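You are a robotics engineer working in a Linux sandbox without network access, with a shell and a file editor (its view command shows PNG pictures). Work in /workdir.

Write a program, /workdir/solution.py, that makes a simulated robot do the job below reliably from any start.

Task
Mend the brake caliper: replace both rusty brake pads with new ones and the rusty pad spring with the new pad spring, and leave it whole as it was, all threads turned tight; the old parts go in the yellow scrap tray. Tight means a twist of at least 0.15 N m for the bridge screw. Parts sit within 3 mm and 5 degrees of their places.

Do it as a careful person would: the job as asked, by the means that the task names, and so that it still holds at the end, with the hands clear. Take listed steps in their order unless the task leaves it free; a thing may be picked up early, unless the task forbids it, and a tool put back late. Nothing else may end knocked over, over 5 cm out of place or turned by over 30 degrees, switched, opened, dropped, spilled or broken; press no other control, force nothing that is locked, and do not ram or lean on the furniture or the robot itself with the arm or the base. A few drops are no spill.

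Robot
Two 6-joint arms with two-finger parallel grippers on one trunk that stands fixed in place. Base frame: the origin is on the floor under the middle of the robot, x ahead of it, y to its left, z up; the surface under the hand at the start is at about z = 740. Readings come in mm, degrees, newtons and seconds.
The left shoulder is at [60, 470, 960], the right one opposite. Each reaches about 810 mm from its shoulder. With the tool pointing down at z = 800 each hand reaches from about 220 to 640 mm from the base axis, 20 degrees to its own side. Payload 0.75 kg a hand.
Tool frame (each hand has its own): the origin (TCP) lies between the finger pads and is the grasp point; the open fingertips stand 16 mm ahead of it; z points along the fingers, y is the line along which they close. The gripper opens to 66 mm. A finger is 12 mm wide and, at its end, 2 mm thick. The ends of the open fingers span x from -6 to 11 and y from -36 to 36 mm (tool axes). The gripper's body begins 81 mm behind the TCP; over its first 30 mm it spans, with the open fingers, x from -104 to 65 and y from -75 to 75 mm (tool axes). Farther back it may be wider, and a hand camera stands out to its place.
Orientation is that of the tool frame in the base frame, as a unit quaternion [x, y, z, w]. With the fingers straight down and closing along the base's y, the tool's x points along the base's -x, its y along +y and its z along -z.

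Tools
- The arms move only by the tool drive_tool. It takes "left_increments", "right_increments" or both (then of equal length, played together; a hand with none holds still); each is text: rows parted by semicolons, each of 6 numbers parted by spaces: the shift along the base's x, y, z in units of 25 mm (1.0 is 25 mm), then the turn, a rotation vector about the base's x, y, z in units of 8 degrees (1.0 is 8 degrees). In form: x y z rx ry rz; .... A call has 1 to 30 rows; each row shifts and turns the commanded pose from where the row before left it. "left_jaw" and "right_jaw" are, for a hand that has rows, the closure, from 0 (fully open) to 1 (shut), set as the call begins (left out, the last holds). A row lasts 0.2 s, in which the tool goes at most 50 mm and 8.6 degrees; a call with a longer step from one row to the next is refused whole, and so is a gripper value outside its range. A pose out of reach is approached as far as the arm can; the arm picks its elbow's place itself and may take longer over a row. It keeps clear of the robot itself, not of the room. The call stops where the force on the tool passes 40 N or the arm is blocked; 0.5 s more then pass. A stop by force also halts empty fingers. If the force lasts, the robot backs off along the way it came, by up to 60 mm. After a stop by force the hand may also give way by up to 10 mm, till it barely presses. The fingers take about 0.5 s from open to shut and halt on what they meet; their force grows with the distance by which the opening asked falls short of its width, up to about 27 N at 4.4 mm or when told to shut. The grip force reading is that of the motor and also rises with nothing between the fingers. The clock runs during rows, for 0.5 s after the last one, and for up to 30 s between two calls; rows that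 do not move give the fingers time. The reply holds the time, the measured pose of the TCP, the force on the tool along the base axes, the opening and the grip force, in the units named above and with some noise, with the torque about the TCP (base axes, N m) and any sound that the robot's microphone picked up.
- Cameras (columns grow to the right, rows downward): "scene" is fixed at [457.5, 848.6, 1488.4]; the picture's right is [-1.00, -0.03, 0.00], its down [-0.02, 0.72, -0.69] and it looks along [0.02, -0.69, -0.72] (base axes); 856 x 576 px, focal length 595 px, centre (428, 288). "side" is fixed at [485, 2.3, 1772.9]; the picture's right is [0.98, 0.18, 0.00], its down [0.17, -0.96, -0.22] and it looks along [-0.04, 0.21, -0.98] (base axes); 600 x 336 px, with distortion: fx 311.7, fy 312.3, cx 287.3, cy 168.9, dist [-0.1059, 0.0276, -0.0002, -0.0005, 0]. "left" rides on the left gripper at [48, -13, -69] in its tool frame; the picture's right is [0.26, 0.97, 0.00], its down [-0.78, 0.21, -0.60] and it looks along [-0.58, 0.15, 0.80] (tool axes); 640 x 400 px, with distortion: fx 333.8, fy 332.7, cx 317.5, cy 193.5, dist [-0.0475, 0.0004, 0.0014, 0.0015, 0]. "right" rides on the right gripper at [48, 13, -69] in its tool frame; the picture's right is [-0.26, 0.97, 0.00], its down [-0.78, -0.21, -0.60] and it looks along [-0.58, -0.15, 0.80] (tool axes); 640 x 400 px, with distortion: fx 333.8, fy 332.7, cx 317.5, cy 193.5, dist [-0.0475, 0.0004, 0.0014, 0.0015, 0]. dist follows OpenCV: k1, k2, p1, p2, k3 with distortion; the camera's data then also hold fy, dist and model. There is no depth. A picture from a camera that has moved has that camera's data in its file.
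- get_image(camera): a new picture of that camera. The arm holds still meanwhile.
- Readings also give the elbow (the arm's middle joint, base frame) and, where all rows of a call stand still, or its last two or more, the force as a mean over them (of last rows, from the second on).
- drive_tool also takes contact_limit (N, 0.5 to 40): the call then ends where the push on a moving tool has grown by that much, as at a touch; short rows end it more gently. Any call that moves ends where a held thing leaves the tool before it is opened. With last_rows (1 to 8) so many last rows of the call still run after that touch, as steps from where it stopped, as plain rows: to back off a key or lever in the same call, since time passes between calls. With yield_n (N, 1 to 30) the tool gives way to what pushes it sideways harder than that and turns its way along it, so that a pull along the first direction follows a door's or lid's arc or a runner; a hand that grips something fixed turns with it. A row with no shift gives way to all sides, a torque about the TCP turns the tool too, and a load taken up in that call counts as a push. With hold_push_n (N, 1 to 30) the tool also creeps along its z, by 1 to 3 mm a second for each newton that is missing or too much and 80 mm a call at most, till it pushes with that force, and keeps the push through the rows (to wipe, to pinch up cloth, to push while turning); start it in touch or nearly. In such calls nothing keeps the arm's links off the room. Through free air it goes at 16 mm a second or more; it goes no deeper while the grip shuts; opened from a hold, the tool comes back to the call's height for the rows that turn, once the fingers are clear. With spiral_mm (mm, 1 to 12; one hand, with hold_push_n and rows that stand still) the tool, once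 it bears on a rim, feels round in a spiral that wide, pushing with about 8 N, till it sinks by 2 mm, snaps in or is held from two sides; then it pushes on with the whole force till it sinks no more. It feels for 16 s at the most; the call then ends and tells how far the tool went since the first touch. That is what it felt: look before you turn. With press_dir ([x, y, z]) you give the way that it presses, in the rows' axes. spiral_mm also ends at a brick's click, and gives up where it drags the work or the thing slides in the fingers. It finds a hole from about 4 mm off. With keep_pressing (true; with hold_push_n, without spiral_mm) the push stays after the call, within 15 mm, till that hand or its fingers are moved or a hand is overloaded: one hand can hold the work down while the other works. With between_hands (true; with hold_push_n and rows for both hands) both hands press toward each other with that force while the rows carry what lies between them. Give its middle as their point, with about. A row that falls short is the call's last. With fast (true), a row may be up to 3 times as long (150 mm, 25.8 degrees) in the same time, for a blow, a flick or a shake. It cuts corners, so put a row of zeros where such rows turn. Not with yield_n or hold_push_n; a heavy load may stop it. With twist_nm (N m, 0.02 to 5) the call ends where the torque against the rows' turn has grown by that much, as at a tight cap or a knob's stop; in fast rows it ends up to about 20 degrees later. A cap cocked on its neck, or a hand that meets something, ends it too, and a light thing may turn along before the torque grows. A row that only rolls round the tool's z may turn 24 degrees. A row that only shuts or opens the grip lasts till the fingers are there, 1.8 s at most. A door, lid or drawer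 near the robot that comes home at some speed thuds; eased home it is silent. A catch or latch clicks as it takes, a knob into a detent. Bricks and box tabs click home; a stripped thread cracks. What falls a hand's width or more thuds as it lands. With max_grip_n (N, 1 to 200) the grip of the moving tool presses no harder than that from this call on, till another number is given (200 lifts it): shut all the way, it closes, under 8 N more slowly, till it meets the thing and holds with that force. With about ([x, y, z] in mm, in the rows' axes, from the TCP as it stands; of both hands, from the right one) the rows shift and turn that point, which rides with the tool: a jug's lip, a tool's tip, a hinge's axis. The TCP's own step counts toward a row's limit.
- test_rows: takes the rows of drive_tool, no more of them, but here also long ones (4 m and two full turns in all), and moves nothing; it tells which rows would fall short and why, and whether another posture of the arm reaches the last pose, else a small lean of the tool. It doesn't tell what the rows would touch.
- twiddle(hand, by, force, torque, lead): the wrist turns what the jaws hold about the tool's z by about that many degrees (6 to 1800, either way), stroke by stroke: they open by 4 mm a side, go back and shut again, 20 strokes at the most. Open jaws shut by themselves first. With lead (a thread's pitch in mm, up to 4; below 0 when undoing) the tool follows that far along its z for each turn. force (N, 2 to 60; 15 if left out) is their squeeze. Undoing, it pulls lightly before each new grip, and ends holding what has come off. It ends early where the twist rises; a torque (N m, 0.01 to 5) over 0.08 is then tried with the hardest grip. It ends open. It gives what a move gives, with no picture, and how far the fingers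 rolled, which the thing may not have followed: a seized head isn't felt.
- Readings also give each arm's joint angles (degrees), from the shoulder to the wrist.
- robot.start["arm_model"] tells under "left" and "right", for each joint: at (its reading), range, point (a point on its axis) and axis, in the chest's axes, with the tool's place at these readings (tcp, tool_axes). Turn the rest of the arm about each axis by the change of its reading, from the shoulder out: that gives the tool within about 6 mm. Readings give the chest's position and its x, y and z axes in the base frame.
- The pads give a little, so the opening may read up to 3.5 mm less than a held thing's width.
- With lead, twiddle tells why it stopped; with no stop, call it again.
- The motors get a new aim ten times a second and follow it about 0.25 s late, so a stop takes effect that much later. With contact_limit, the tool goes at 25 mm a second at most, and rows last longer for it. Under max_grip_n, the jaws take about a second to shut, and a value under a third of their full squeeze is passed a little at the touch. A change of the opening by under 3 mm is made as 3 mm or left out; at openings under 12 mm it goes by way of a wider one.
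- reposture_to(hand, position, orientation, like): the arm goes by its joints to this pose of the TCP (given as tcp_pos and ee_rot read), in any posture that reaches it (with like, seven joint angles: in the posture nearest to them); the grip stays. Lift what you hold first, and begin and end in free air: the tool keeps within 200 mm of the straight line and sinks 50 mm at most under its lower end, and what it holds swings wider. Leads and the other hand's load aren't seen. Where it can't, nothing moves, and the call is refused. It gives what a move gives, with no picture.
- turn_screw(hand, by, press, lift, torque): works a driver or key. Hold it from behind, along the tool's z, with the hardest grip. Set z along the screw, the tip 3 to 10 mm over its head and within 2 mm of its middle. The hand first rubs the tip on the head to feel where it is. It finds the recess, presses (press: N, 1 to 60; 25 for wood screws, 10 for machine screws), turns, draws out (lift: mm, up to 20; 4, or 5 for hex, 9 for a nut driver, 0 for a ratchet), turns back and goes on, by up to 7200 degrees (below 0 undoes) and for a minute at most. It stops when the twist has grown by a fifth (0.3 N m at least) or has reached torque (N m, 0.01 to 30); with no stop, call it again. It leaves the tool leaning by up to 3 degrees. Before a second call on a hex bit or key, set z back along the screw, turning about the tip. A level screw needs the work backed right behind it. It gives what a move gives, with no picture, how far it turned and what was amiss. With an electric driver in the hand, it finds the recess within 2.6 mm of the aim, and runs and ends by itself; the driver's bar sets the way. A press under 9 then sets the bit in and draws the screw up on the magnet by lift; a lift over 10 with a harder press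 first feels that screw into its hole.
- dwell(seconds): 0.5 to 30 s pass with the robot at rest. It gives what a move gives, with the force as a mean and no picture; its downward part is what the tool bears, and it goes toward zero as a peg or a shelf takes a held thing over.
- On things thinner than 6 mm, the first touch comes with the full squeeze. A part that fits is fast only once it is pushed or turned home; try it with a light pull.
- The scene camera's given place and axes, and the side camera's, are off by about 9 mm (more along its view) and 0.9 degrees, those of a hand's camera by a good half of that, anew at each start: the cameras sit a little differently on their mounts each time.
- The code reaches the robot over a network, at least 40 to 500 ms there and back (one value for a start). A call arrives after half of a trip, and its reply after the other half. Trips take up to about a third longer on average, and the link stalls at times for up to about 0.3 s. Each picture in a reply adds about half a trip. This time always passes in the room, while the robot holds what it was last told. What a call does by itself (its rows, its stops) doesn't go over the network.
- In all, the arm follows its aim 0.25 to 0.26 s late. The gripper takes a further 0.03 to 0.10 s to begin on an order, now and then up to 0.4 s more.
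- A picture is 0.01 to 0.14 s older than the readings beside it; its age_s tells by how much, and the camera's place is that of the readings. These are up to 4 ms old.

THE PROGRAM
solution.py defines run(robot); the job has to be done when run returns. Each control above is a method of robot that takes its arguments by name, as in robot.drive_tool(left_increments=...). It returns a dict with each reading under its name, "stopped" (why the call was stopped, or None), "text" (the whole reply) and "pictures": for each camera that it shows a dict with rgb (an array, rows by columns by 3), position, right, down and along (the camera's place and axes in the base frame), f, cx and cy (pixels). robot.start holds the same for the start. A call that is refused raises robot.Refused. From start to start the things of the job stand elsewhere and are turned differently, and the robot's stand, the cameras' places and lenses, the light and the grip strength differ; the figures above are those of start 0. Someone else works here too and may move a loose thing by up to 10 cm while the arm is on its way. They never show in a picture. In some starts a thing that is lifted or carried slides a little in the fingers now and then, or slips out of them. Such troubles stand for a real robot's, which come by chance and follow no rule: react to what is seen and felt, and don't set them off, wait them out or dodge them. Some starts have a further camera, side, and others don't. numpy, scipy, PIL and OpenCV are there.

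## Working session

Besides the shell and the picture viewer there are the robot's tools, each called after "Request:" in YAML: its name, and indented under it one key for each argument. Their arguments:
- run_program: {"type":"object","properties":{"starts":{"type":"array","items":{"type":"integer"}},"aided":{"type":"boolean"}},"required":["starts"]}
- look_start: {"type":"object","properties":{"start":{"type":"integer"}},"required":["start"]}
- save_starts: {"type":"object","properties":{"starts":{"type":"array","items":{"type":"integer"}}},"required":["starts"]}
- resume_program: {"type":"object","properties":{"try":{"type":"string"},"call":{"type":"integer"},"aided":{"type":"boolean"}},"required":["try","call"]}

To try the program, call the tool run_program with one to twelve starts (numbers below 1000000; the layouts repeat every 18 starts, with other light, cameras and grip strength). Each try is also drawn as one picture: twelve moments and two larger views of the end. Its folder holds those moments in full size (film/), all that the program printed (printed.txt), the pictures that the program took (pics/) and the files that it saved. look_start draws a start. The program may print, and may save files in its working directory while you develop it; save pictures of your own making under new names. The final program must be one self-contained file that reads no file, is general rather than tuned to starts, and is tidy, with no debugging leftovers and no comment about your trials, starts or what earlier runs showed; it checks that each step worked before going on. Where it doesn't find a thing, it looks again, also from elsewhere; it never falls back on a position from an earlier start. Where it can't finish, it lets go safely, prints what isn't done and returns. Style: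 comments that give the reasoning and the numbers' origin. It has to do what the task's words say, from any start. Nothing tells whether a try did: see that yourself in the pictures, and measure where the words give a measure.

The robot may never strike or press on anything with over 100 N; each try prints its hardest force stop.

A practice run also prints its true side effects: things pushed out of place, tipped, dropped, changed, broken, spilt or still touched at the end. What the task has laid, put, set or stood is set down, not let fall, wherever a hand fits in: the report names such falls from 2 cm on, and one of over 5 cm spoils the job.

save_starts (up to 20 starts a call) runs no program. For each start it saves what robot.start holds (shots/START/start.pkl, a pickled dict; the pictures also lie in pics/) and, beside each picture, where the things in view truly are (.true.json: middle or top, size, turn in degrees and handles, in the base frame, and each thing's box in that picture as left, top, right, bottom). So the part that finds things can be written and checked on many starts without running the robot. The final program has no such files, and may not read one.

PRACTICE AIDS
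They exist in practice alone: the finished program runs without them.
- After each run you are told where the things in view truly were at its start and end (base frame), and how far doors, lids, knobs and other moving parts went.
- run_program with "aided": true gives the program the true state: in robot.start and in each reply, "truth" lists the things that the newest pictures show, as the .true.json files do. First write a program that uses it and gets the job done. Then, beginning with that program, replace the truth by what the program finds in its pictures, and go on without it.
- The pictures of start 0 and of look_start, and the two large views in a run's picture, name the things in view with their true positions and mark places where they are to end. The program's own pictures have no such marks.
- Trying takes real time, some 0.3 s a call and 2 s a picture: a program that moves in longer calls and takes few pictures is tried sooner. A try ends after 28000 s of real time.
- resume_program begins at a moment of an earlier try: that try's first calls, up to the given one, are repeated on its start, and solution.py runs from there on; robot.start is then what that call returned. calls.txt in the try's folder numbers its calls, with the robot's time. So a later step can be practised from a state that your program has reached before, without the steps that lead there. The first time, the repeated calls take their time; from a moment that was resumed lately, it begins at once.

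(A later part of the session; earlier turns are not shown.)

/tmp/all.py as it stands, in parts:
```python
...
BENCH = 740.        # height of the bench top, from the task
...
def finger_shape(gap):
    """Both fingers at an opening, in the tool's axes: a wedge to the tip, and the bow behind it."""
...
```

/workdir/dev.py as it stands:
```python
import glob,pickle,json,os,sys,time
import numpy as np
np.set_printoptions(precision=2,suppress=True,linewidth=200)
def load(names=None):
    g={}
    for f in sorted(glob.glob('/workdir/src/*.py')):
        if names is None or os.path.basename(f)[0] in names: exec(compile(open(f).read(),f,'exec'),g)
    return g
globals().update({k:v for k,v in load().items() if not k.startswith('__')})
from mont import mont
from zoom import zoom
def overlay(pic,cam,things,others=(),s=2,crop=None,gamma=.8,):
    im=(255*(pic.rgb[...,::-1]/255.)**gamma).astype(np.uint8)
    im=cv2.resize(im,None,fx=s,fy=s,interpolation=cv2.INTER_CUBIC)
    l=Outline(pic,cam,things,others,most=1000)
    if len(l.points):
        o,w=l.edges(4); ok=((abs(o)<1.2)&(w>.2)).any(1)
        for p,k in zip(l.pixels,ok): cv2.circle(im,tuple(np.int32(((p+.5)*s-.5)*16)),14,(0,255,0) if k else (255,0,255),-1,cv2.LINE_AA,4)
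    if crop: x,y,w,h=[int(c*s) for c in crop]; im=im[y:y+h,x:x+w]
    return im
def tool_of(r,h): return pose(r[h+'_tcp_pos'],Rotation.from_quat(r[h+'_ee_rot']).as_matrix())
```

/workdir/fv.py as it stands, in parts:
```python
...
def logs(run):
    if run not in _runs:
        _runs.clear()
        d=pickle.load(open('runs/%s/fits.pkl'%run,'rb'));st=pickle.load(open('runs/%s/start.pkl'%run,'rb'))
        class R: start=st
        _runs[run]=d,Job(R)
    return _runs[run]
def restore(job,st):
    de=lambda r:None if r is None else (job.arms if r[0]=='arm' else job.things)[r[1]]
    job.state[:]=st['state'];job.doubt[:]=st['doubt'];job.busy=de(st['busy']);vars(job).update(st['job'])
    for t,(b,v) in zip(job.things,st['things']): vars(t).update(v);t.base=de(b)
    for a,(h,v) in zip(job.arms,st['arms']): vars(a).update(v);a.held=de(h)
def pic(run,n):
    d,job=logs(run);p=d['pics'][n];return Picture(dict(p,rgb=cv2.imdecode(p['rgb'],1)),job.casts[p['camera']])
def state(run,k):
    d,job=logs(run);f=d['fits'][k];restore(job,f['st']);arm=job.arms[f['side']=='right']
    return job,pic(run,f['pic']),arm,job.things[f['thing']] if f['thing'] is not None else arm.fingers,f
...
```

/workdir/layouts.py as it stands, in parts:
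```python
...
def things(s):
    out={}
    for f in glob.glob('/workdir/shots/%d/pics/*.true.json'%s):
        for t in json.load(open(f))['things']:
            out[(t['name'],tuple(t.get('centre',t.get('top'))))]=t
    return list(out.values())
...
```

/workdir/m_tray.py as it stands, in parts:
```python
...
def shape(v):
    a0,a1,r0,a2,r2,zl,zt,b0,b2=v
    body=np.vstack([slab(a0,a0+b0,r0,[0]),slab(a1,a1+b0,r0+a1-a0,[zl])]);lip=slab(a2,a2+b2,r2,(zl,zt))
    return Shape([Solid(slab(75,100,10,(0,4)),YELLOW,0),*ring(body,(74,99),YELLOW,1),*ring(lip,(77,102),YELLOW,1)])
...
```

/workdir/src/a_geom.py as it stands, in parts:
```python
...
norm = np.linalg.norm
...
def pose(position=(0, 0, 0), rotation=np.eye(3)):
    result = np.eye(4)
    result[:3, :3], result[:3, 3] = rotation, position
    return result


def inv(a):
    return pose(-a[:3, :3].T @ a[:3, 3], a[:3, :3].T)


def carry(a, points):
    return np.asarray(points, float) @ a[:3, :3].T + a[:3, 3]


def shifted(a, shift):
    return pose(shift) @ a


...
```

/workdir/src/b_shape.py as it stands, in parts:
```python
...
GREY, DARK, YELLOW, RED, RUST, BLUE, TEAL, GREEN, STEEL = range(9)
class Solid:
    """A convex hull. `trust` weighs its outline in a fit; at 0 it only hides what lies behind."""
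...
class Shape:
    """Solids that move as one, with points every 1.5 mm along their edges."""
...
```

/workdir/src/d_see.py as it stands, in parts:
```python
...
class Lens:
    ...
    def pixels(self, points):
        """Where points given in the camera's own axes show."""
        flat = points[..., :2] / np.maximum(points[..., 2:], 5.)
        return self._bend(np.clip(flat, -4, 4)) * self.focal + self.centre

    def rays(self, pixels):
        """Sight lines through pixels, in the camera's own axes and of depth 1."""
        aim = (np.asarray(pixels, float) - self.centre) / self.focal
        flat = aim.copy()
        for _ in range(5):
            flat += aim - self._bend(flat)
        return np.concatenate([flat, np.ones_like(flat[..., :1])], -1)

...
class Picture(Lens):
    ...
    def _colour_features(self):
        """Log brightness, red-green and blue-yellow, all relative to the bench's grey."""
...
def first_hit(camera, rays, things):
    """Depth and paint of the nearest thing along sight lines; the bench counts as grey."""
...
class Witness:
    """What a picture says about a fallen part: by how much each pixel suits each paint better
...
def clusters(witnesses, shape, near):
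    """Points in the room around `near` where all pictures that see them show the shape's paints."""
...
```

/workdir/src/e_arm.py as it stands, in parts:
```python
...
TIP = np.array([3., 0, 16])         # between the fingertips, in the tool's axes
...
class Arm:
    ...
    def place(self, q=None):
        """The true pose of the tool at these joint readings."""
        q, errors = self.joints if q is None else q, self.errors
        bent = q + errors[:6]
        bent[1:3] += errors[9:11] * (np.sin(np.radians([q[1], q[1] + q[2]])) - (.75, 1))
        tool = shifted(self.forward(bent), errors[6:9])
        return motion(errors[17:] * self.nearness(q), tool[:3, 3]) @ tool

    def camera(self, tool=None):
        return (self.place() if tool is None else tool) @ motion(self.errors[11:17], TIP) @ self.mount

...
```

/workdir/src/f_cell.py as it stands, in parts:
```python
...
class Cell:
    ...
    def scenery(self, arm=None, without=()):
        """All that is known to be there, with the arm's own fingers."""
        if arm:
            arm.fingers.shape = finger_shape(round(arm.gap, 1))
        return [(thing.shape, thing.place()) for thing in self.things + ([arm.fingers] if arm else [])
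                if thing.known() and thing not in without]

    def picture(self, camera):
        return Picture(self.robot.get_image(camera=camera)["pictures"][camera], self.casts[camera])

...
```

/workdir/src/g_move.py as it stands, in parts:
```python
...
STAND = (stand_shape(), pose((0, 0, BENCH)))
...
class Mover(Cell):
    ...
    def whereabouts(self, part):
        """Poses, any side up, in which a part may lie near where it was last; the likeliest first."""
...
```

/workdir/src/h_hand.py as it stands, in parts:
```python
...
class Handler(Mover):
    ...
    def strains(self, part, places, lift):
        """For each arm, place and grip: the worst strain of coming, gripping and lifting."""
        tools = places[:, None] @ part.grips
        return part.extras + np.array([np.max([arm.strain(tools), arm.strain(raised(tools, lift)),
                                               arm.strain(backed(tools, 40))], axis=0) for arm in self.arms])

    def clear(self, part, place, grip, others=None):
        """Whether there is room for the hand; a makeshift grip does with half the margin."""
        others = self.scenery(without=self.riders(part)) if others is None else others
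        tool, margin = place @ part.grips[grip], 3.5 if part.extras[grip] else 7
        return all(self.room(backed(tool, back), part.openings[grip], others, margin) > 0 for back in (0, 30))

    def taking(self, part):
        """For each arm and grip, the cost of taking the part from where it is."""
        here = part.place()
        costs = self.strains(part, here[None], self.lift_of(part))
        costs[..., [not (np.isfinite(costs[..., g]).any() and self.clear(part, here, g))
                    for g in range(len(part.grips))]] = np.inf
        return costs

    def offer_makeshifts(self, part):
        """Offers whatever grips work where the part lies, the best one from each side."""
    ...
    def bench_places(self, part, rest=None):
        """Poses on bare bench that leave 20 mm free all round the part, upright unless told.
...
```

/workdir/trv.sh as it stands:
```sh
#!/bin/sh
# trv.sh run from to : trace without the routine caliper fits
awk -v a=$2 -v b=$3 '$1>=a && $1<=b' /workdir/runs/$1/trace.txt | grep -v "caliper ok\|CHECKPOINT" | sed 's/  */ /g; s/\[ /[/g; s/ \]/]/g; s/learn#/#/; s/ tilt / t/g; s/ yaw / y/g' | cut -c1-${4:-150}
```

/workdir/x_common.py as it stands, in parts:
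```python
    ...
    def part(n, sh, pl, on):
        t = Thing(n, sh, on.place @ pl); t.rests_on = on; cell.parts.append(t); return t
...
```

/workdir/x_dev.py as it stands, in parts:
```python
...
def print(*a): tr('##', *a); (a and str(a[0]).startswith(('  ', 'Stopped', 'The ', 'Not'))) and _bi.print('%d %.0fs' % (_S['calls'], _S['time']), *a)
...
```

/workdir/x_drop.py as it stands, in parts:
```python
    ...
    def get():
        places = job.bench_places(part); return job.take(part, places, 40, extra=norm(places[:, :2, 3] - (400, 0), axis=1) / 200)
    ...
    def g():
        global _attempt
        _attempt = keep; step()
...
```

Request:
run_program:
  starts: [0,1,4,9]
  aided: true

```text
start 0: the program ran to its end; ended at 2504 s after 917 calls; force stops 0; side effects: none; picture: runs/027_start0/film.png
truly, at the start (base frame, mm): new brake pad middle [498.0, -110.0, 776.0], turned -90.0 degrees; new brake pad middle [552.0, -110.0, 776.0], turned -90.0 degrees; new pad spring middle [417.0, -27.0, 746.0], turned 41.0 degrees; pad bridge middle [475.0, 150.0, 844.0], turned -90.0 degrees; bridge screw middle [475.0, 206.0, 843.0], turned -90.0 degrees; bridge screw middle [475.0, 94.0, 843.0], turned -90.0 degrees; rusty brake pad middle [456.0, 150.0, 816.0], turned -90.0 degrees; rusty brake pad middle [493.0, 150.0, 816.0], turned 90.0 degrees; rusty pad spring middle [475.0, 150.0, 836.0], turned -90.0 degrees; scrap top [485.0, 430.0, 744.0], turned -88.0 degrees; green t-handle hex key middle [320.0, -164.0, 800.0], turned -180.0 degrees; yellow scrap tray middle [485.0, 430.0, 760.0], turned -88.0 degrees
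truly, at the end (base frame, mm): new brake pad middle [396.0, -194.0, 747.0], turned 70.0 degrees; new brake pad middle [552.0, -110.0, 776.0], turned -90.0 degrees; new pad spring middle [417.0, -27.0, 746.0], turned 41.0 degrees; pad bridge middle [475.0, 150.0, 844.0], turned -90.0 degrees; bridge screw middle [475.0, 206.0, 843.0], turned -90.0 degrees; bridge screw middle [475.0, 94.0, 843.0], turned -90.0 degrees; rusty brake pad middle [456.0, 150.0, 816.0], turned -90.0 degrees; rusty brake pad middle [493.0, 150.0, 816.0], turned 90.0 degrees; rusty pad spring middle [475.0, 150.0, 836.0], turned -90.0 degrees; scrap top [485.0, 430.0, 744.0], turned -88.0 degrees; caliper leaflet middle [781.0, 309.0, 873.0], turned -103.0 degrees; yellow scrap tray middle [485.0, 430.0, 760.0], turned -88.0 degrees; green t-handle hex key middle [320.0, -164.0, 800.0], turned -180.0 degrees
100 240s   DROP pad bench [422.3 -50.5 918. ]
218 555s   the new pad is nowhere to be seen; trying again
233 599s    at None up [ 0.4  0.8 -0.4] at [211.6  11.5  49.2] yaw 112 tilt 116 ERR [134.6 271.5  13.2] yaw -68 tilt 0
241 616s   the new pad is not where it was; trying again
373 988s   the new pad is nowhere to be seen; trying again
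509 1366s   the new pad is nowhere to be seen; trying again
646 1744s   the new pad is nowhere to be seen; trying again
777 2112s   the new pad is nowhere to be seen; trying again
909 2480s   the new pad is nowhere to be seen; trying again
^^^^^^^^^^^^^^^
  File "solution.py", line 1176, in travel
    self.go(arm, arm.path_through([tool])[0])
    ~~~~~~~^^^^^^^^^^^^^^^^^^^^^^^^^^^^^^^^^^
  File "solution.py", line 1170, in go
    stopped = arm.follow(best[2])
  File "solution.py", line 887, in follow
    return self.drive(aims, rest=rest)
           ~~~~~~~~~~^^^^^^^^^^^^^^^^^
  File "solution.py", line 2249, in g
    r = f(self, *a, **k)
  File "solution.py", line 862, in drive
    reply = self.robot.drive_tool(**options)
  File "solution.py", line 2216, in g
    if _S['time'] > LIMIT: raise RuntimeError('harness time limit')
                           ^^^^^^^^^^^^^^^^^^^^^^^^^^^^^^^^^^^^^^^^
RuntimeError: harness time limit

calls 918 pics 242 sim 2504s real 1015s cpu 162s

start 1: the program ran to its end; ended at 2503 s after 916 calls; force stops 0; side effects: none; picture: runs/027_start1/film.png
truly, at the start (base frame, mm): new brake pad middle [498.0, -410.0, 776.0], turned -90.0 degrees; new brake pad middle [552.0, -410.0, 776.0], turned -90.0 degrees; new pad spring middle [593.0, -133.0, 746.0], turned -68.0 degrees; pad bridge middle [475.0, -150.0, 844.0], turned -90.0 degrees; bridge screw middle [475.0, -94.0, 843.0], turned -90.0 degrees; bridge screw middle [475.0, -206.0, 843.0], turned -90.0 degrees; rusty brake pad middle [456.0, -150.0, 816.0], turned -90.0 degrees; rusty brake pad middle [494.0, -150.0, 816.0], turned 90.0 degrees; rusty pad spring middle [475.0, -150.0, 836.0], turned -90.0 degrees; scrap top [485.0, 130.0, 744.0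], turned -88.0 degrees; green t-handle hex key middle [320.0, -464.0, 800.0], turned -180.0 degrees; yellow scrap tray middle [485.0, 130.0, 760.0], turned -88.0 degrees
truly, at the end (base frame, mm): new brake pad middle [389.0, 12.0, 747.0], turned -82.0 degrees; new brake pad middle [552.0, -410.0, 776.0], turned -90.0 degrees; new pad spring middle [593.0, -133.0, 746.0], turned -68.0 degrees; pad bridge middle [475.0, -150.0, 844.0], turned -90.0 degrees; bridge screw middle [475.0, -94.0, 843.0], turned -90.0 degrees; bridge screw middle [475.0, -206.0, 843.0], turned -90.0 degrees; rusty brake pad middle [456.0, -150.0, 816.0], turned -90.0 degrees; rusty brake pad middle [494.0, -150.0, 816.0], turned 90.0 degrees; rusty pad spring middle [475.0, -150.0, 836.0], turned -90.0 degrees; scrap top [502.0, 142.0, 744.0], turned -83.0 degrees; green t-handle hex key middle [320.0, -464.0, 800.0], turned -180.0 degrees; yellow scrap tray middle [502.0, 142.0, 760.0], turned -83.0 degrees
93 224s   DROP pad bench [409.1 -12.3 906.4]
199 520s   the new pad is nowhere to be seen; trying again
312 833s   the new pad is nowhere to be seen; trying again
426 1146s   the new pad is nowhere to be seen; trying again
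543 1469s   the new pad is nowhere to be seen; trying again
657 1782s   the new pad is nowhere to be seen; trying again
771 2098s   the new pad is nowhere to be seen; trying again
888 2425s   the new pad is nowhere to be seen; trying again
olution.py", line 1233, in lookouts
    yield from self.lookout(spot, 380, bearing)
  File "solution.py", line 1238, in lookout
    picture = self.snap(arm)
  File "solution.py", line 1036, in snap
    picture = self.picture(arm.side)
  File "solution.py", line 2249, in g
    r = f(self, *a, **k)
  File "solution.py", line 1032, in picture
    return Picture(self.robot.get_image(camera=camera)["pictures"][camera], self.casts[camera])
                   ~~~~~~~~~~~~~~~~~~~~^^^^^^^^^^^^^^^
  File "solution.py", line 2216, in g
    if _S['time'] > LIMIT: raise RuntimeError('harness time limit')
                           ^^^^^^^^^^^^^^^^^^^^^^^^^^^^^^^^^^^^^^^^
RuntimeError: harness time limit

calls 917 pics 257 sim 2503s real 1013s cpu 152s

start 4: the program ran to its end; ended at 2503 s after 1072 calls; force stops 0; side effects: none; picture: runs/027_start4/film.png
truly, at the start (base frame, mm): new brake pad middle [498.0, -210.0, 776.0], turned -90.0 degrees; new brake pad middle [552.0, -210.0, 776.0], turned -90.0 degrees; new pad spring middle [430.0, -100.0, 746.0], turned 155.0 degrees; pad bridge middle [475.0, 50.0, 844.0], turned -90.0 degrees; bridge screw middle [475.0, 106.0, 843.0], turned -90.0 degrees; bridge screw middle [475.0, -6.0, 843.0], turned -90.0 degrees; rusty brake pad middle [456.0, 50.0, 816.0], turned -90.0 degrees; rusty brake pad middle [494.0, 50.0, 816.0], turned 90.0 degrees; rusty pad spring middle [475.0, 50.0, 836.0], turned -90.0 degrees; scrap top [485.0, 330.0, 744.0], turned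 -88.0 degrees; green t-handle hex key middle [320.0, -264.0, 800.0], turned -180.0 degrees; yellow scrap tray middle [485.0, 330.0, 760.0], turned -88.0 degrees
truly, at the end (base frame, mm): new brake pad middle [345.0, 5.0, 747.0], turned 89.0 degrees; new brake pad middle [552.0, -210.0, 776.0], turned -90.0 degrees; new pad spring middle [430.0, -100.0, 746.0], turned 155.0 degrees; pad bridge middle [475.0, 50.0, 844.0], turned -90.0 degrees; bridge screw middle [475.0, 106.0, 843.0], turned -90.0 degrees; bridge screw middle [475.0, -6.0, 843.0], turned -90.0 degrees; rusty brake pad middle [456.0, 50.0, 816.0], turned -90.0 degrees; rusty brake pad middle [494.0, 50.0, 816.0], turned 90.0 degrees; rusty pad spring middle [475.0, 50.0, 836.0], turned -90.0 degrees; scrap top [485.0, 330.0, 744.0], turned -88.0 degrees; green t-handle hex key middle [320.0, -264.0, 800.0], turned -180.0 degrees; yellow scrap tray middle [485.0, 330.0, 760.0], turned -88.0 degrees; caliper leaflet middle [756.0, 80.0, 873.0], turned -87.0 degrees
104 289s   DROP pad bench [ 438.8 -156.3  889. ]
118 329s    at None up [-1. -0. -0.] at [ -62.3 -221.3    6.4] yaw 159 tilt 92 ERR [-0.3 -0.3 -0.6] yaw 2 tilt 90
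342 841s   no good grip on the new pad; trying again
356 882s    at None up [-1.  0.  0.] at [ -58.7 -270.9    6.5] yaw -176 tilt 89 ERR [-0.7  1.1 -0.5] yaw 4 tilt 90
581 1376s   no good grip on the new pad; trying again
596 1418s    at None up [-1. -0.  0.] at [ -58.1 -269.1    6.3] yaw 155 tilt 89 ERR [-1.1  1.9 -0.7] yaw -25 tilt 90
602 1432s   the new pad is not where it was; trying again
617 1476s    at None up [-1. -0.  0.] at [ -81.  -220.5    6.2] yaw 170 tilt 89 ERR [-1.   1.5 -0.8] yaw -10 tilt 90
846 1981s   no good grip on the new pad; trying again
860 2023s    at None up [-1. -0.  0.] at [-132.5  -45.     6.1] yaw 165 tilt 89 ERR [-0.5  2.  -0.9] yaw -15 tilt 90
 10)
    ~~~~~~~~~~^^^^^^^^^^^^^^^^^^^^^^^^^^^^^^^^^^^^^^^^^^^^^
  File "solution.py", line 901, in glide
    return self.follow(self.path_through(poses), touching)
           ~~~~~~~~~~~^^^^^^^^^^^^^^^^^^^^^^^^^^^^^^^^^^^^
  File "solution.py", line 887, in follow
    return self.drive(aims, rest=rest)
           ~~~~~~~~~~^^^^^^^^^^^^^^^^^
  File "solution.py", line 2249, in g
    r = f(self, *a, **k)
  File "solution.py", line 862, in drive
    reply = self.robot.drive_tool(**options)
  File "solution.py", line 2216, in g
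    if _S['time'] > LIMIT: raise RuntimeError('harness time limit')
                           ^^^^^^^^^^^^^^^^^^^^^^^^^^^^^^^^^^^^^^^^
RuntimeError: harness time limit

calls 1073 pics 278 sim 2503s real 1212s cpu 295s

start 9: the program ran to its end; ended at 2501 s after 1329 calls; force stops 0; side effects: none; picture: runs/027_start9/film.png
truly, at the start (base frame, mm): new brake pad middle [548.0, -360.0, 776.0], turned -90.0 degrees; new brake pad middle [602.0, -360.0, 776.0], turned -90.0 degrees; new pad spring middle [412.0, -190.0, 746.0], turned 88.0 degrees; pad bridge middle [525.0, -100.0, 844.0], turned -90.0 degrees; bridge screw middle [525.0, -156.0, 843.0], turned -90.0 degrees; rusty brake pad middle [507.0, -100.0, 816.0], turned -90.0 degrees; rusty brake pad middle [544.0, -100.0, 816.0], turned 90.0 degrees; rusty pad spring middle [525.0, -100.0, 836.0], turned -90.0 degrees; scrap top [535.0, 180.0, 744.0], turned -88.0 degrees; green t-handle hex key middle [370.0, -414.0, 800.0], turned -180.0 degrees; yellow scrap tray middle [535.0, 180.0, 760.0], turned -88.0 degrees
truly, at the end (base frame, mm): new brake pad middle [399.0, -47.0, 747.0], turned 90.0 degrees; new brake pad middle [602.0, -360.0, 776.0], turned -90.0 degrees; new pad spring middle [338.0, -169.0, 746.0], turned 100.0 degrees; pad bridge middle [525.0, -100.0, 844.0], turned -90.0 degrees; bridge screw middle [525.0, -44.0, 843.0], turned -90.0 degrees; bridge screw middle [525.0, -156.0, 843.0], turned -90.0 degrees; rusty brake pad middle [507.0, -100.0, 816.0], turned -90.0 degrees; rusty brake pad middle [544.0, -100.0, 816.0], turned 90.0 degrees; rusty pad spring middle [525.0, -100.0, 836.0], turned -90.0 degrees; scrap top [535.0, 180.0,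 744.0], turned -88.0 degrees; green t-handle hex key middle [370.0, -414.0, 800.0], turned -180.0 degrees; yellow scrap tray middle [535.0, 180.0, 760.0], turned -88.0 degrees; caliper leaflet middle [816.0, -150.0, 873.0], turned -87.0 degrees
105 238s   DROP pad bench [ 439.9 -151.9  912.7]
120 276s    at None up [-1. -0.  0.] at [-115.4  -86.3    6.1] yaw 143 tilt 90 ERR [ 0.6  0.7 -0.9] yaw -73 tilt 90
341 681s   no good grip on the new pad; trying again
355 716s    at None up [-1.  0.  0.] at [-122.7   55.1    6.5] yaw -160 tilt 90 ERR [ 1.3  1.1 -0.5] yaw 21 tilt 90
581 1118s   no good grip on the new pad; trying again
595 1153s    at None up [-1.  0.  0.] at [-125.1   54.4    6.6] yaw 170 tilt 90 ERR [-0.1  2.4 -0.4] yaw -10 tilt 90
813 1546s   no good grip on the new pad; trying again
827 1581s    at None up [-1.  0. -0.] at [-126.1   53.8    6.8] yaw 29 tilt 90 ERR [ 0.9  2.8 -0.2] yaw 29 tilt 90
1050 1980s   no good grip on the new pad; trying again
1064 2015s    at None up [-1.  0.  0.] at [-126.7   53.1    6.5] yaw 136 tilt 90 ERR [ 0.3  3.1 -0.5] yaw -43 tilt 90
1283 2408s   no good grip on the new pad; trying again
1297 2444s    at None up [-1. -0.  0.] at [-125.4   57.3    6.5] yaw 142 tilt 90 ERR [ 0.6  2.3 -0.5] yaw -37 tilt 90
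^^^^^^^^^^^^^^^
  File "solution.py", line 1176, in travel
    self.go(arm, arm.path_through([tool])[0])
    ~~~~~~~^^^^^^^^^^^^^^^^^^^^^^^^^^^^^^^^^^
  File "solution.py", line 1170, in go
    stopped = arm.follow(best[2])
  File "solution.py", line 887, in follow
    return self.drive(aims, rest=rest)
           ~~~~~~~~~~^^^^^^^^^^^^^^^^^
  File "solution.py", line 2249, in g
    r = f(self, *a, **k)
  File "solution.py", line 862, in drive
    reply = self.robot.drive_tool(**options)
  File "solution.py", line 2216, in g
    if _S['time'] > LIMIT: raise RuntimeError('harness time limit')
                           ^^^^^^^^^^^^^^^^^^^^^^^^^^^^^^^^^^^^^^^^
RuntimeError: harness time limit

calls 1330 pics 345 sim 2501s real 1353s cpu 371s
```

```bash
cd /workdir && cat > wv.py <<'E'
# wv.py run:wit ... : replays a search for a fallen part -> v/wv.png
from fv import *
def witnesses(run,k):
    d,job=logs(run);w=d['wit'][k];restore(job,w['st']);part=job.things[w.get('thing',0)];part.last=w['point'];job.floor=BENCH
    ws=[]
    for n,cam in zip(w['pics'],w['cams']):
        arm=job.arms[d['pics'][n]['camera']=='right'];arm.fingers.shape=finger_shape(round(arm.gap,1));tool=cam@inv(arm.camera(np.eye(4)))
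        ws.append(Witness(pic(run,n),cam,[STAND,*job.scenery(),(arm.fingers.shape,tool)]))
    return job,part,ws,w
def crop(w,c,size=260,half=75):
    px=w.picture.pixels(carry(inv(w.camera),c));x,y=np.int32(np.clip(px,half,w.picture.size-half))-half;return (x,y,2*half,2*half)
if __name__=='__main__':
    rows=[]
    for a in sys.argv[1:]:
        run,k=a.split(':');job,part,ws,w=witnesses(run,int(k));job.witnesses=lambda p:ws;t0=time.time()
        found=job.whereabouts(part);name={'new pad':'new brake pad','new spring':'new pad spring','rusty pad':'rusty brake pad','rusty spring':'rusty pad spring','bridge':'pad bridge'}[part.name]
        ts=[t for t in w['truth'] or [] if t['name']==name];t=min(ts,key=lambda t:norm(np.array(t['centre'][:2])-w['point'][:2])) if ts else None
        print(a,'%.0fs'%(time.time()-t0),'true',t and (t['centre'],t.get('tilt')),'clusters',clusters(ws,part.shape,part.last)[:3].round().tolist(),'found',[(carry(p,part.shape.middle).round().tolist(),p[2,:3].round(2).tolist()) for p in found])
        c=carry(found[0],part.shape.middle) if found else np.array(t['centre']) if t else w['point'];row=[]
        for x in ws:
            cr=crop(x,c);s=220/150
            row.append(cv2.resize(overlay(x.picture,x.camera,[(part.shape,found[0] if found else pose((0,0,0)))],x.others,s,cr),(220,220)))
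        if '-g' in os.environ.get('O',''):
          for x in ws:
            a,b,c_,d=crop(x,c);g=x.gain[:,b:b+d,a:a+c_];row.append(cv2.resize(np.uint8(np.dstack([g[part.paint],g[DARK],g[part.paint]*0]).clip(0,1)*255),(220,220)))
        rows.append(np.hstack(row))
    W=max(r.shape[1] for r in rows);rows=[np.pad(r,((0,0),(0,W-r.shape[1]),(0,0))) for r in rows]
    if W<700 and len(rows)>1: rows+=[rows[0]*0]*(len(rows)%2);rows=[np.hstack(rows[i:i+2]) for i in range(0,len(rows),2)]
    cv2.imwrite('v/wv.png',np.vstack(rows))
E
O=-g python3 wv.py 027_start0:0 027_start1:0 027_start4:0; ./trv.sh 027_start4 118 200 190 | grep -v settle | head -40
```

```text
027_start0:0 2s true ([552.0, -110.0, 776.0], 0) clusters [[417.0, -194.0, 748.0]] found []
027_start1:0 2s true ([389.0, 12.0, 747.0], 90) clusters [[363.0, 3.0, 742.0]] found []
027_start4:0 2s true ([413.0, -171.0, 747.0], 90) clusters [[419.0, -166.0, 742.0]] found [([419.0, -172.0, 745.0], [-1.0, -0.01, 0.01])]
 118 329 #28 p38 r new pad ok 127/0.98 d 1.1/0.8 at [-62.3 -221.3 6.4] y159 t92 ERR [-0.3 -0.3 -0.6] y2 t90
 118 329 located True None [-1. -0. -0.] at [-62.3 -221.3 6.4] y159 t92 ERR [-0.3 -0.3 -0.6] y2 t90
 118 329 ## at None up [-1. -0. -0.] at [-62.3 -221.3 6.4] y159 t92 ERR [-0.3 -0.3 -0.6] y2 t90
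 118 329 aside right grip 0 rel [1. 0. 0.] tip [0.3 0. 24.] w 27.5 to [420. -225. 746.8] up [-1. 0. 0.] lean 0
 118 329 pick new pad right grip 0 lean 2 [37. 53. 74. 1. 55. 58.] at [-62.3 -221.3 6.4] y159 t92 ERR [-0.3 -0.3 -0.6] y2 t90
 121 339 #29 p39 r new pad ok 95/0.99 d 0.7/0.4 at [-62.7 -221.6 6.2] y158 t91 ERR [-0.7 -0.6 -0.8] y1 t90
 123 341 #30 p40 r new pad ok 113/1.00 d 0.6/0.7 at [-62.5 -221.4 6.2] y165 t91 ERR [-0.5 -0.4 -0.8] y8 t90
 128 348 #31 p41 r new pad ok 122/1.00 d 0.2/0.4 at [-62.6 -221.5 6.1] y171 t91 ERR [-0.6 -0.5 -0.9] y14 t90
 132 355 shut 27.5 force 33
 134 359 #32 p42 r new pad ok 125/0.99 d 0.7/0.7 at [-64.2 -222.5 68.5] y-155 t91 ERR [-0.2 -0.5 -0.5] y48 t90
 134 359 aside right grip 0 rel [1. 0. 0.] tip [0.7 -0.1 23.5] w 27.5 to [420. -225. 746.8] up [-1. 0. 0.] lean 1
 134 359 set_down None [420. -225. 746.8] 180
 138 378 #33 p43 r new pad ok 125/0.99 d 0.1/0.1 at [-62.3 -275.1 30.7] y-172 t90 ERR [-1.3 0.9 -0.3] y8 t89
 141 384 release at [-57.5 -271.2 6.8] y27 t91 ERR [3.5 4.8 -24.2] y27 t89 lead [0.1 1.3 -0.1 0.1 0.3 -0.4]
 145 392 whereabouts new pad [424.4 -222.2 746.8]
 155 421 wit#1 [425.6 -222.5 745.5] up [-1. -0. 0.]
 157 431 #34 p47 r new pad ok 141/0.94 d 0.5/1.1 at [-56. -271.7 6.4] y167 t89 ERR [-1. 0.3 -0.6] y-13 t90
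 160 437 #35 p48 r new pad ok 128/0.99 d 0.4/0.3 at [-55.8 -271.5 6.4] y178 t89 ERR [-0.8 0.5 -0.6] y-2 t90
 160 437 located True None [-1. 0. 0.] at [-55.8 -271.5 6.4] y178 t89 ERR [-0.8 0.5 -0.6] y-2 t90
 160 437 aside right grip 0 rel [1. 0. 0.] tip [0.3 0. 24.] w 27.5 to [420. -225. 746.8] up [-1. 0. 0.] lean 0
 160 437 pick new pad right grip 0 lean 1 [36. 45. 90. -1. 47. 35.] at [-55.8 -271.5 6.4] y178 t89 ERR [-0.8 0.5 -0.6] y-2 t90
 163 448 #36 p49 r new pad ok 136/0.95 d 0.3/0.4 at [-55.8 -271.6 6.4] y175 t89 ERR [-0.8 0.4 -0.6] y-5 t90
 165 450 #37 p50 r new pad ok 155/0.98 d 0.6/0.4 at [-56.2 -271.3 6.4] y168 t89 ERR [-1.2 0.7 -0.6] y-12 t90
 170 456 #38 p51 r new pad ok 117/0.99 d 0.3/0.2 at [-56.1 -271.2 6.3] y167 t89 ERR [-1.1 0.8 -0.7] y-13 t90
 173 462 shut 27.5 force 33
 175 467 #39 p52 r new pad ok 76/0.98 d 0.6/0.9 at [-56.7 -271.7 69.9] y140 t90 ERR [-0.7 0.3 -1.1] y-41 t90
 175 467 aside right grip 0 rel [1. 0. 0.] tip [0.9 0.1 24.4] w 27.5 to [420. -225. 746.8] up [-1. 0. 0.] lean 1
 175 467 set_down None [420. -225. 746.8] 180
 177 470 #40 p53 r new pad ok 76/0.98 d 0.0/0.2 at [-61.9 -276.7 29.6] y38 t90 ERR [0.1 0.3 -1.4] y38 t90
 180 476 release at [-59.9 -270. 5.5] y36 t91 ERR [2.1 7. -25.5] y36 t90 lead [-0.5 1.8 0.7 -0. -0.6 -0.2]
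 185 485 whereabouts new pad [422. -221.2 746.8]
 194 510 wit#2 [421.5 -221.6 745.6] up [-1. -0. 0.]
 197 522 #41 p57 r new pad ok 136/0.95 d 1.0/1.6 at [-59.4 -270.2 6.3] y147 t89 ERR [-0.4 -0.2 -0.7] y-33 t90
 199 526 #42 p58 r new pad ok 124/0.96 d 0.6/0.6 at [-59.3 -269.9 6.2] y161 t89 ERR [-0.3 0.1 -0.8] y-19 t90
 199 526 located True None [-1. -0. 0.] at [-59.3 -269.9 6.2] y161 t89 ERR [-0.3 0.1 -0.8] y-19 t90
 199 526 aside right grip 0 rel [1. 0. 0.] tip [0.3 0. 24.] w 27.5 to [420. -225. 746.8] up [-1. 0. 0.] lean 0
 199 526 pick new pad right grip 0 lean 1 [36. 45. 91. -0. 46. 35.] at [-59.3 -269.9 6.2] y161 t89 ERR [-0.3 0.1 -0.8] y-19 t90
```

View /workdir/v/wv.png

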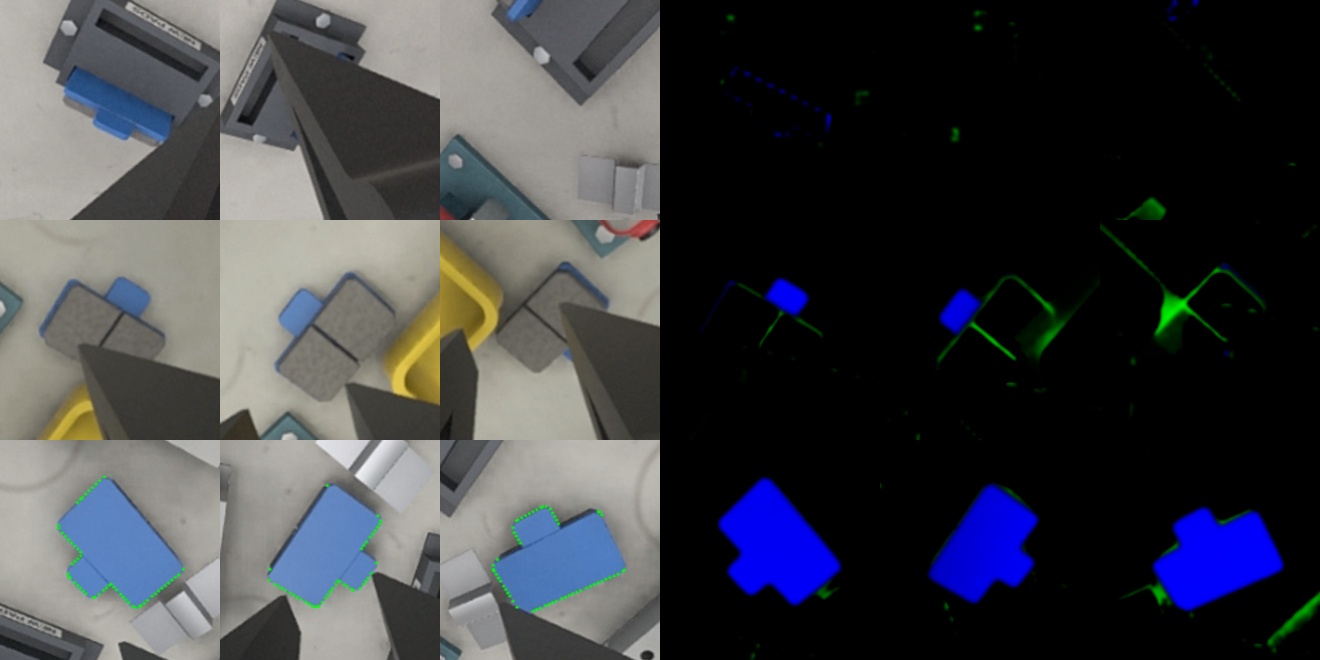

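```bash
cd /workdir && cat > t1.py <<'E'
from wv import *
# colour of the lining
for run,k,P in (('027_start1',0,(389,12)),('027_start0',0,(396,-194))):
    job,part,ws,w=witnesses(run,k)
    for x in ws:
        f=x.picture._colour_features();c=np.array([*P,754.])+(job.caliper.place()[:3,3]-({'027_start1':(475,-150,740),'027_start0':(475,150,740)}[run]))
        px=np.int32(x.picture.pixels(carry(inv(x.camera),c+np.random.default_rng(0).uniform(-12,12,(200,3))*(1,1,0))));v=f[px[:,1].clip(0,399),px[:,0].clip(0,639)]
        g=f[2::4,2::4][x.picture.paint[GREY][2::4,2::4]>.5]
        print(run,'lining',np.median(v,0),v.std(0),'bench pct',np.percentile(g,[5,25,50,75,95],axis=0).T.round(2).tolist())
for run in ('025_start1','025_start3','025_start5','025_start9','025_start10','025_start16'):
    d,job=logs(run);out=[]
    for k,ft in enumerate(d['fits']):
        if ft['ok'] and ft['thing'] is not None and job.things[ft['thing']].name in('new pad','rack'):
            job,p,arm,thing,ft=state(run,k);f=p._colour_features()[2::4,2::4].reshape(-1,3);rays=p.rays(p.grid.reshape(-1,2))
            for pad in job.new_pads:
                lin=Shape([Solid(pad.shape.solids[2].points,GREEN)]);oth=[t for t in job.scenery(arm,[job.key]) ]
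                dep,_=first_hit(arm.camera(),rays,oth);dl,_=first_hit(arm.camera(),rays,[(lin,pad.place())]);m=np.isfinite(dl)&(dl<=dep+.01)
                m=cv2.erode(np.uint8(m.reshape(p.grid.shape[:2])),np.ones((3,3))).ravel()>0
                if m.sum()>15: out.append(np.median(f[m],0))
    print(run,len(out),np.percentile(out,[0,25,50,75,100],axis=0).T.round(2).tolist())
E
python3 t1.py
cat > t2.py <<'E'
from fv import *
job,p,arm,part,f=state('027_start4',35);job.floor=BENCH
t0=time.time();job.offer_makeshifts(part);print(time.time()-t0);tk=job.taking(part)
for g in range(len(part.grips)):
    up=part.stances[0][0];print(g,part.grips[g][:3,2],carry(part.grips[g],TIP),part.widths[g],tk[:,0,g],'roomy',job.clear(part,shifted(up,(450,0,1)),g,[]),'%.1f'%job.strains(part,job.bench_places(part)[::7],25).min())
E
python3 t2.py
```

```text
027_start1 lining [-0.38  0.01  0.01] [0.18 0.01 0.02] bench pct [[-0.35, -0.09, 0.04, 0.14, 0.33], [-0.02, -0.01, -0.0, 0.01, 0.02], [-0.02, -0.01, -0.01, 0.0, 0.02]]
027_start1 lining [-0.43  0.01  0.  ] [0.22 0.01 0.03] bench pct [[-0.42, -0.07, 0.04, 0.09, 0.14], [-0.01, -0.01, -0.0, 0.0, 0.02], [-0.02, -0.0, 0.0, 0.01, 0.02]]
027_start1 lining [-0.51  0.02 -0.01] [0.17 0.01 0.05] bench pct [[-0.64, -0.16, 0.02, 0.1, 0.13], [-0.02, -0.01, -0.01, 0.0, 0.01], [-0.03, -0.01, -0.0, 0.01, 0.07]]
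027_start0 lining [-0.35  0.01  0.02] [0.02 0.08 0.14] bench pct [[-0.33, -0.06, 0.03, 0.11, 0.3], [-0.05, -0.01, -0.0, 0.0, 0.01], [-0.01, -0.0, 0.0, 0.01, 0.09]]
027_start0 lining [-1.32  0.    0.01] [0.08 0.02 0.01] bench pct [[-0.49, -0.06, 0.04, 0.1, 0.19], [-0.02, -0.01, -0.0, 0.0, 0.01], [-0.01, -0.0, 0.0, 0.02, 0.06]]
027_start0 lining [-0.37  0.02  0.02] [0.37 0.02 0.04] bench pct [[-0.62, -0.17, 0.02, 0.1, 0.15], [-0.03, -0.01, 0.0, 0.0, 0.02], [-0.01, -0.0, 0.0, 0.02, 0.07]]
025_start1 25 [[-0.97, -0.72, -0.57, -0.45, -0.36], [0.0, 0.01, 0.01, 0.02, 0.02], [0.01, 0.01, 0.02, 0.02, 0.03]]
025_start3 41 [[-0.86, -0.73, -0.61, -0.51, -0.4], [-0.01, -0.01, -0.0, 0.01, 0.01], [0.02, 0.02, 0.03, 0.04, 0.05]]
025_start5 33 [[-0.99, -0.67, -0.58, -0.49, -0.41], [-0.01, 0.0, 0.01, 0.01, 0.01], [0.01, 0.02, 0.02, 0.03, 0.05]]
025_start9 30 [[-0.97, -0.67, -0.58, -0.48, -0.42], [-0.01, 0.01, 0.01, 0.01, 0.02], [0.01, 0.02, 0.02, 0.03, 0.05]]
025_start10 41 [[-0.89, -0.73, -0.6, -0.48, -0.39], [-0.01, 0.0, 0.01, 0.01, 0.01], [0.01, 0.02, 0.02, 0.04, 0.04]]
025_start16 33 [[-0.99, -0.72, -0.6, -0.52, -0.39], [-0.01, 0.01, 0.01, 0.01, 0.02], [0.01, 0.01, 0.02, 0.03, 0.04]]
3.0978341102600098
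0 [1. 0. 0.] [ 0.35  0.   24.  ] 27.5 [ inf 1.03] roomy False 17.7
1 [0.98 0.   0.17] [ 0.27  0.   24.87] 27.5 [ inf 1.27] roomy False 17.7
2 [1. 0. 0.] [ 0.35  0.   24.  ] 27.5 [ inf 1.53] roomy False 17.7
3 [0.98 0.   0.17] [ 0.27  0.   24.87] 27.5 [ inf 1.82] roomy False 17.7
4 [0.94 0.   0.34] [ 0.05  0.   25.71] 27.5 [ inf 2.51] roomy False 17.7
5 [1. 0. 0.] [  2. -25.  -9.] 45.4 [ inf 3.08] roomy False 17.7
6 [0.94 0.   0.34] [-3.24  0.   24.51] 27.5 [inf 3.1] roomy False 17.7
7 [0.98 0.17 0.  ] [  1.92 -24.13  -9.  ] 45.4 [ inf 3.26] roomy False 17.7
8 [ 0.98 -0.17  0.  ] [  1.92 -25.87  -9.  ] 45.4 [ inf 3.33] roomy False 17.7
9 [1. 0. 0.] [  2. -25.  -9.] 45.4 [ inf 3.39] roomy False 17.7
10 [ 0.98 -0.17  0.  ] [  1.92 -25.87  -9.  ] 45.4 [ inf 3.54] roomy False 17.7
11 [0.98 0.17 0.  ] [  1.92 -24.13  -9.  ] 45.4 [ inf 3.65] roomy False 17.7
12 [0.94 0.34 0.  ] [  1.7  -23.29  -9.  ] 45.4 [ inf 3.86] roomy False 17.7
13 [0.94 0.34 0.  ] [ 1.7  26.71 -9.  ] 45.4 [ inf 4.28] roomy False 17.7
14 [ 0.87 -0.5   0.  ] [ 1.33 22.5  -9.  ] 45.4 [ inf 5.03] roomy False 17.7
15 [0.87 0.   0.5 ] [-4.65  0.   24.  ] 27.5 [ inf 5.27] roomy False 17.7
16 [0.87 0.5  0.  ] [  1.33 -22.5   -9.  ] 45.4 [ inf 5.34] roomy False 17.7
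17 [ 0.77 -0.64  0.  ] [ 0.83 21.79 -9.  ] 45.4 [ inf 6.43] roomy False 17.7
18 [ 0.77 -0.64  0.  ] [ 0.83 21.79 -9.  ] 45.4 [ inf 6.75] roomy False 17.7
19 [0.77 0.64 0.  ] [  0.83 -21.79  -9.  ] 45.4 [ inf 8.17] roomy False 17.7
20 [ 0.64 -0.77  0.  ] [ 0.21 21.17 -9.  ] 45.4 [inf 8.7] roomy False 17.7
```

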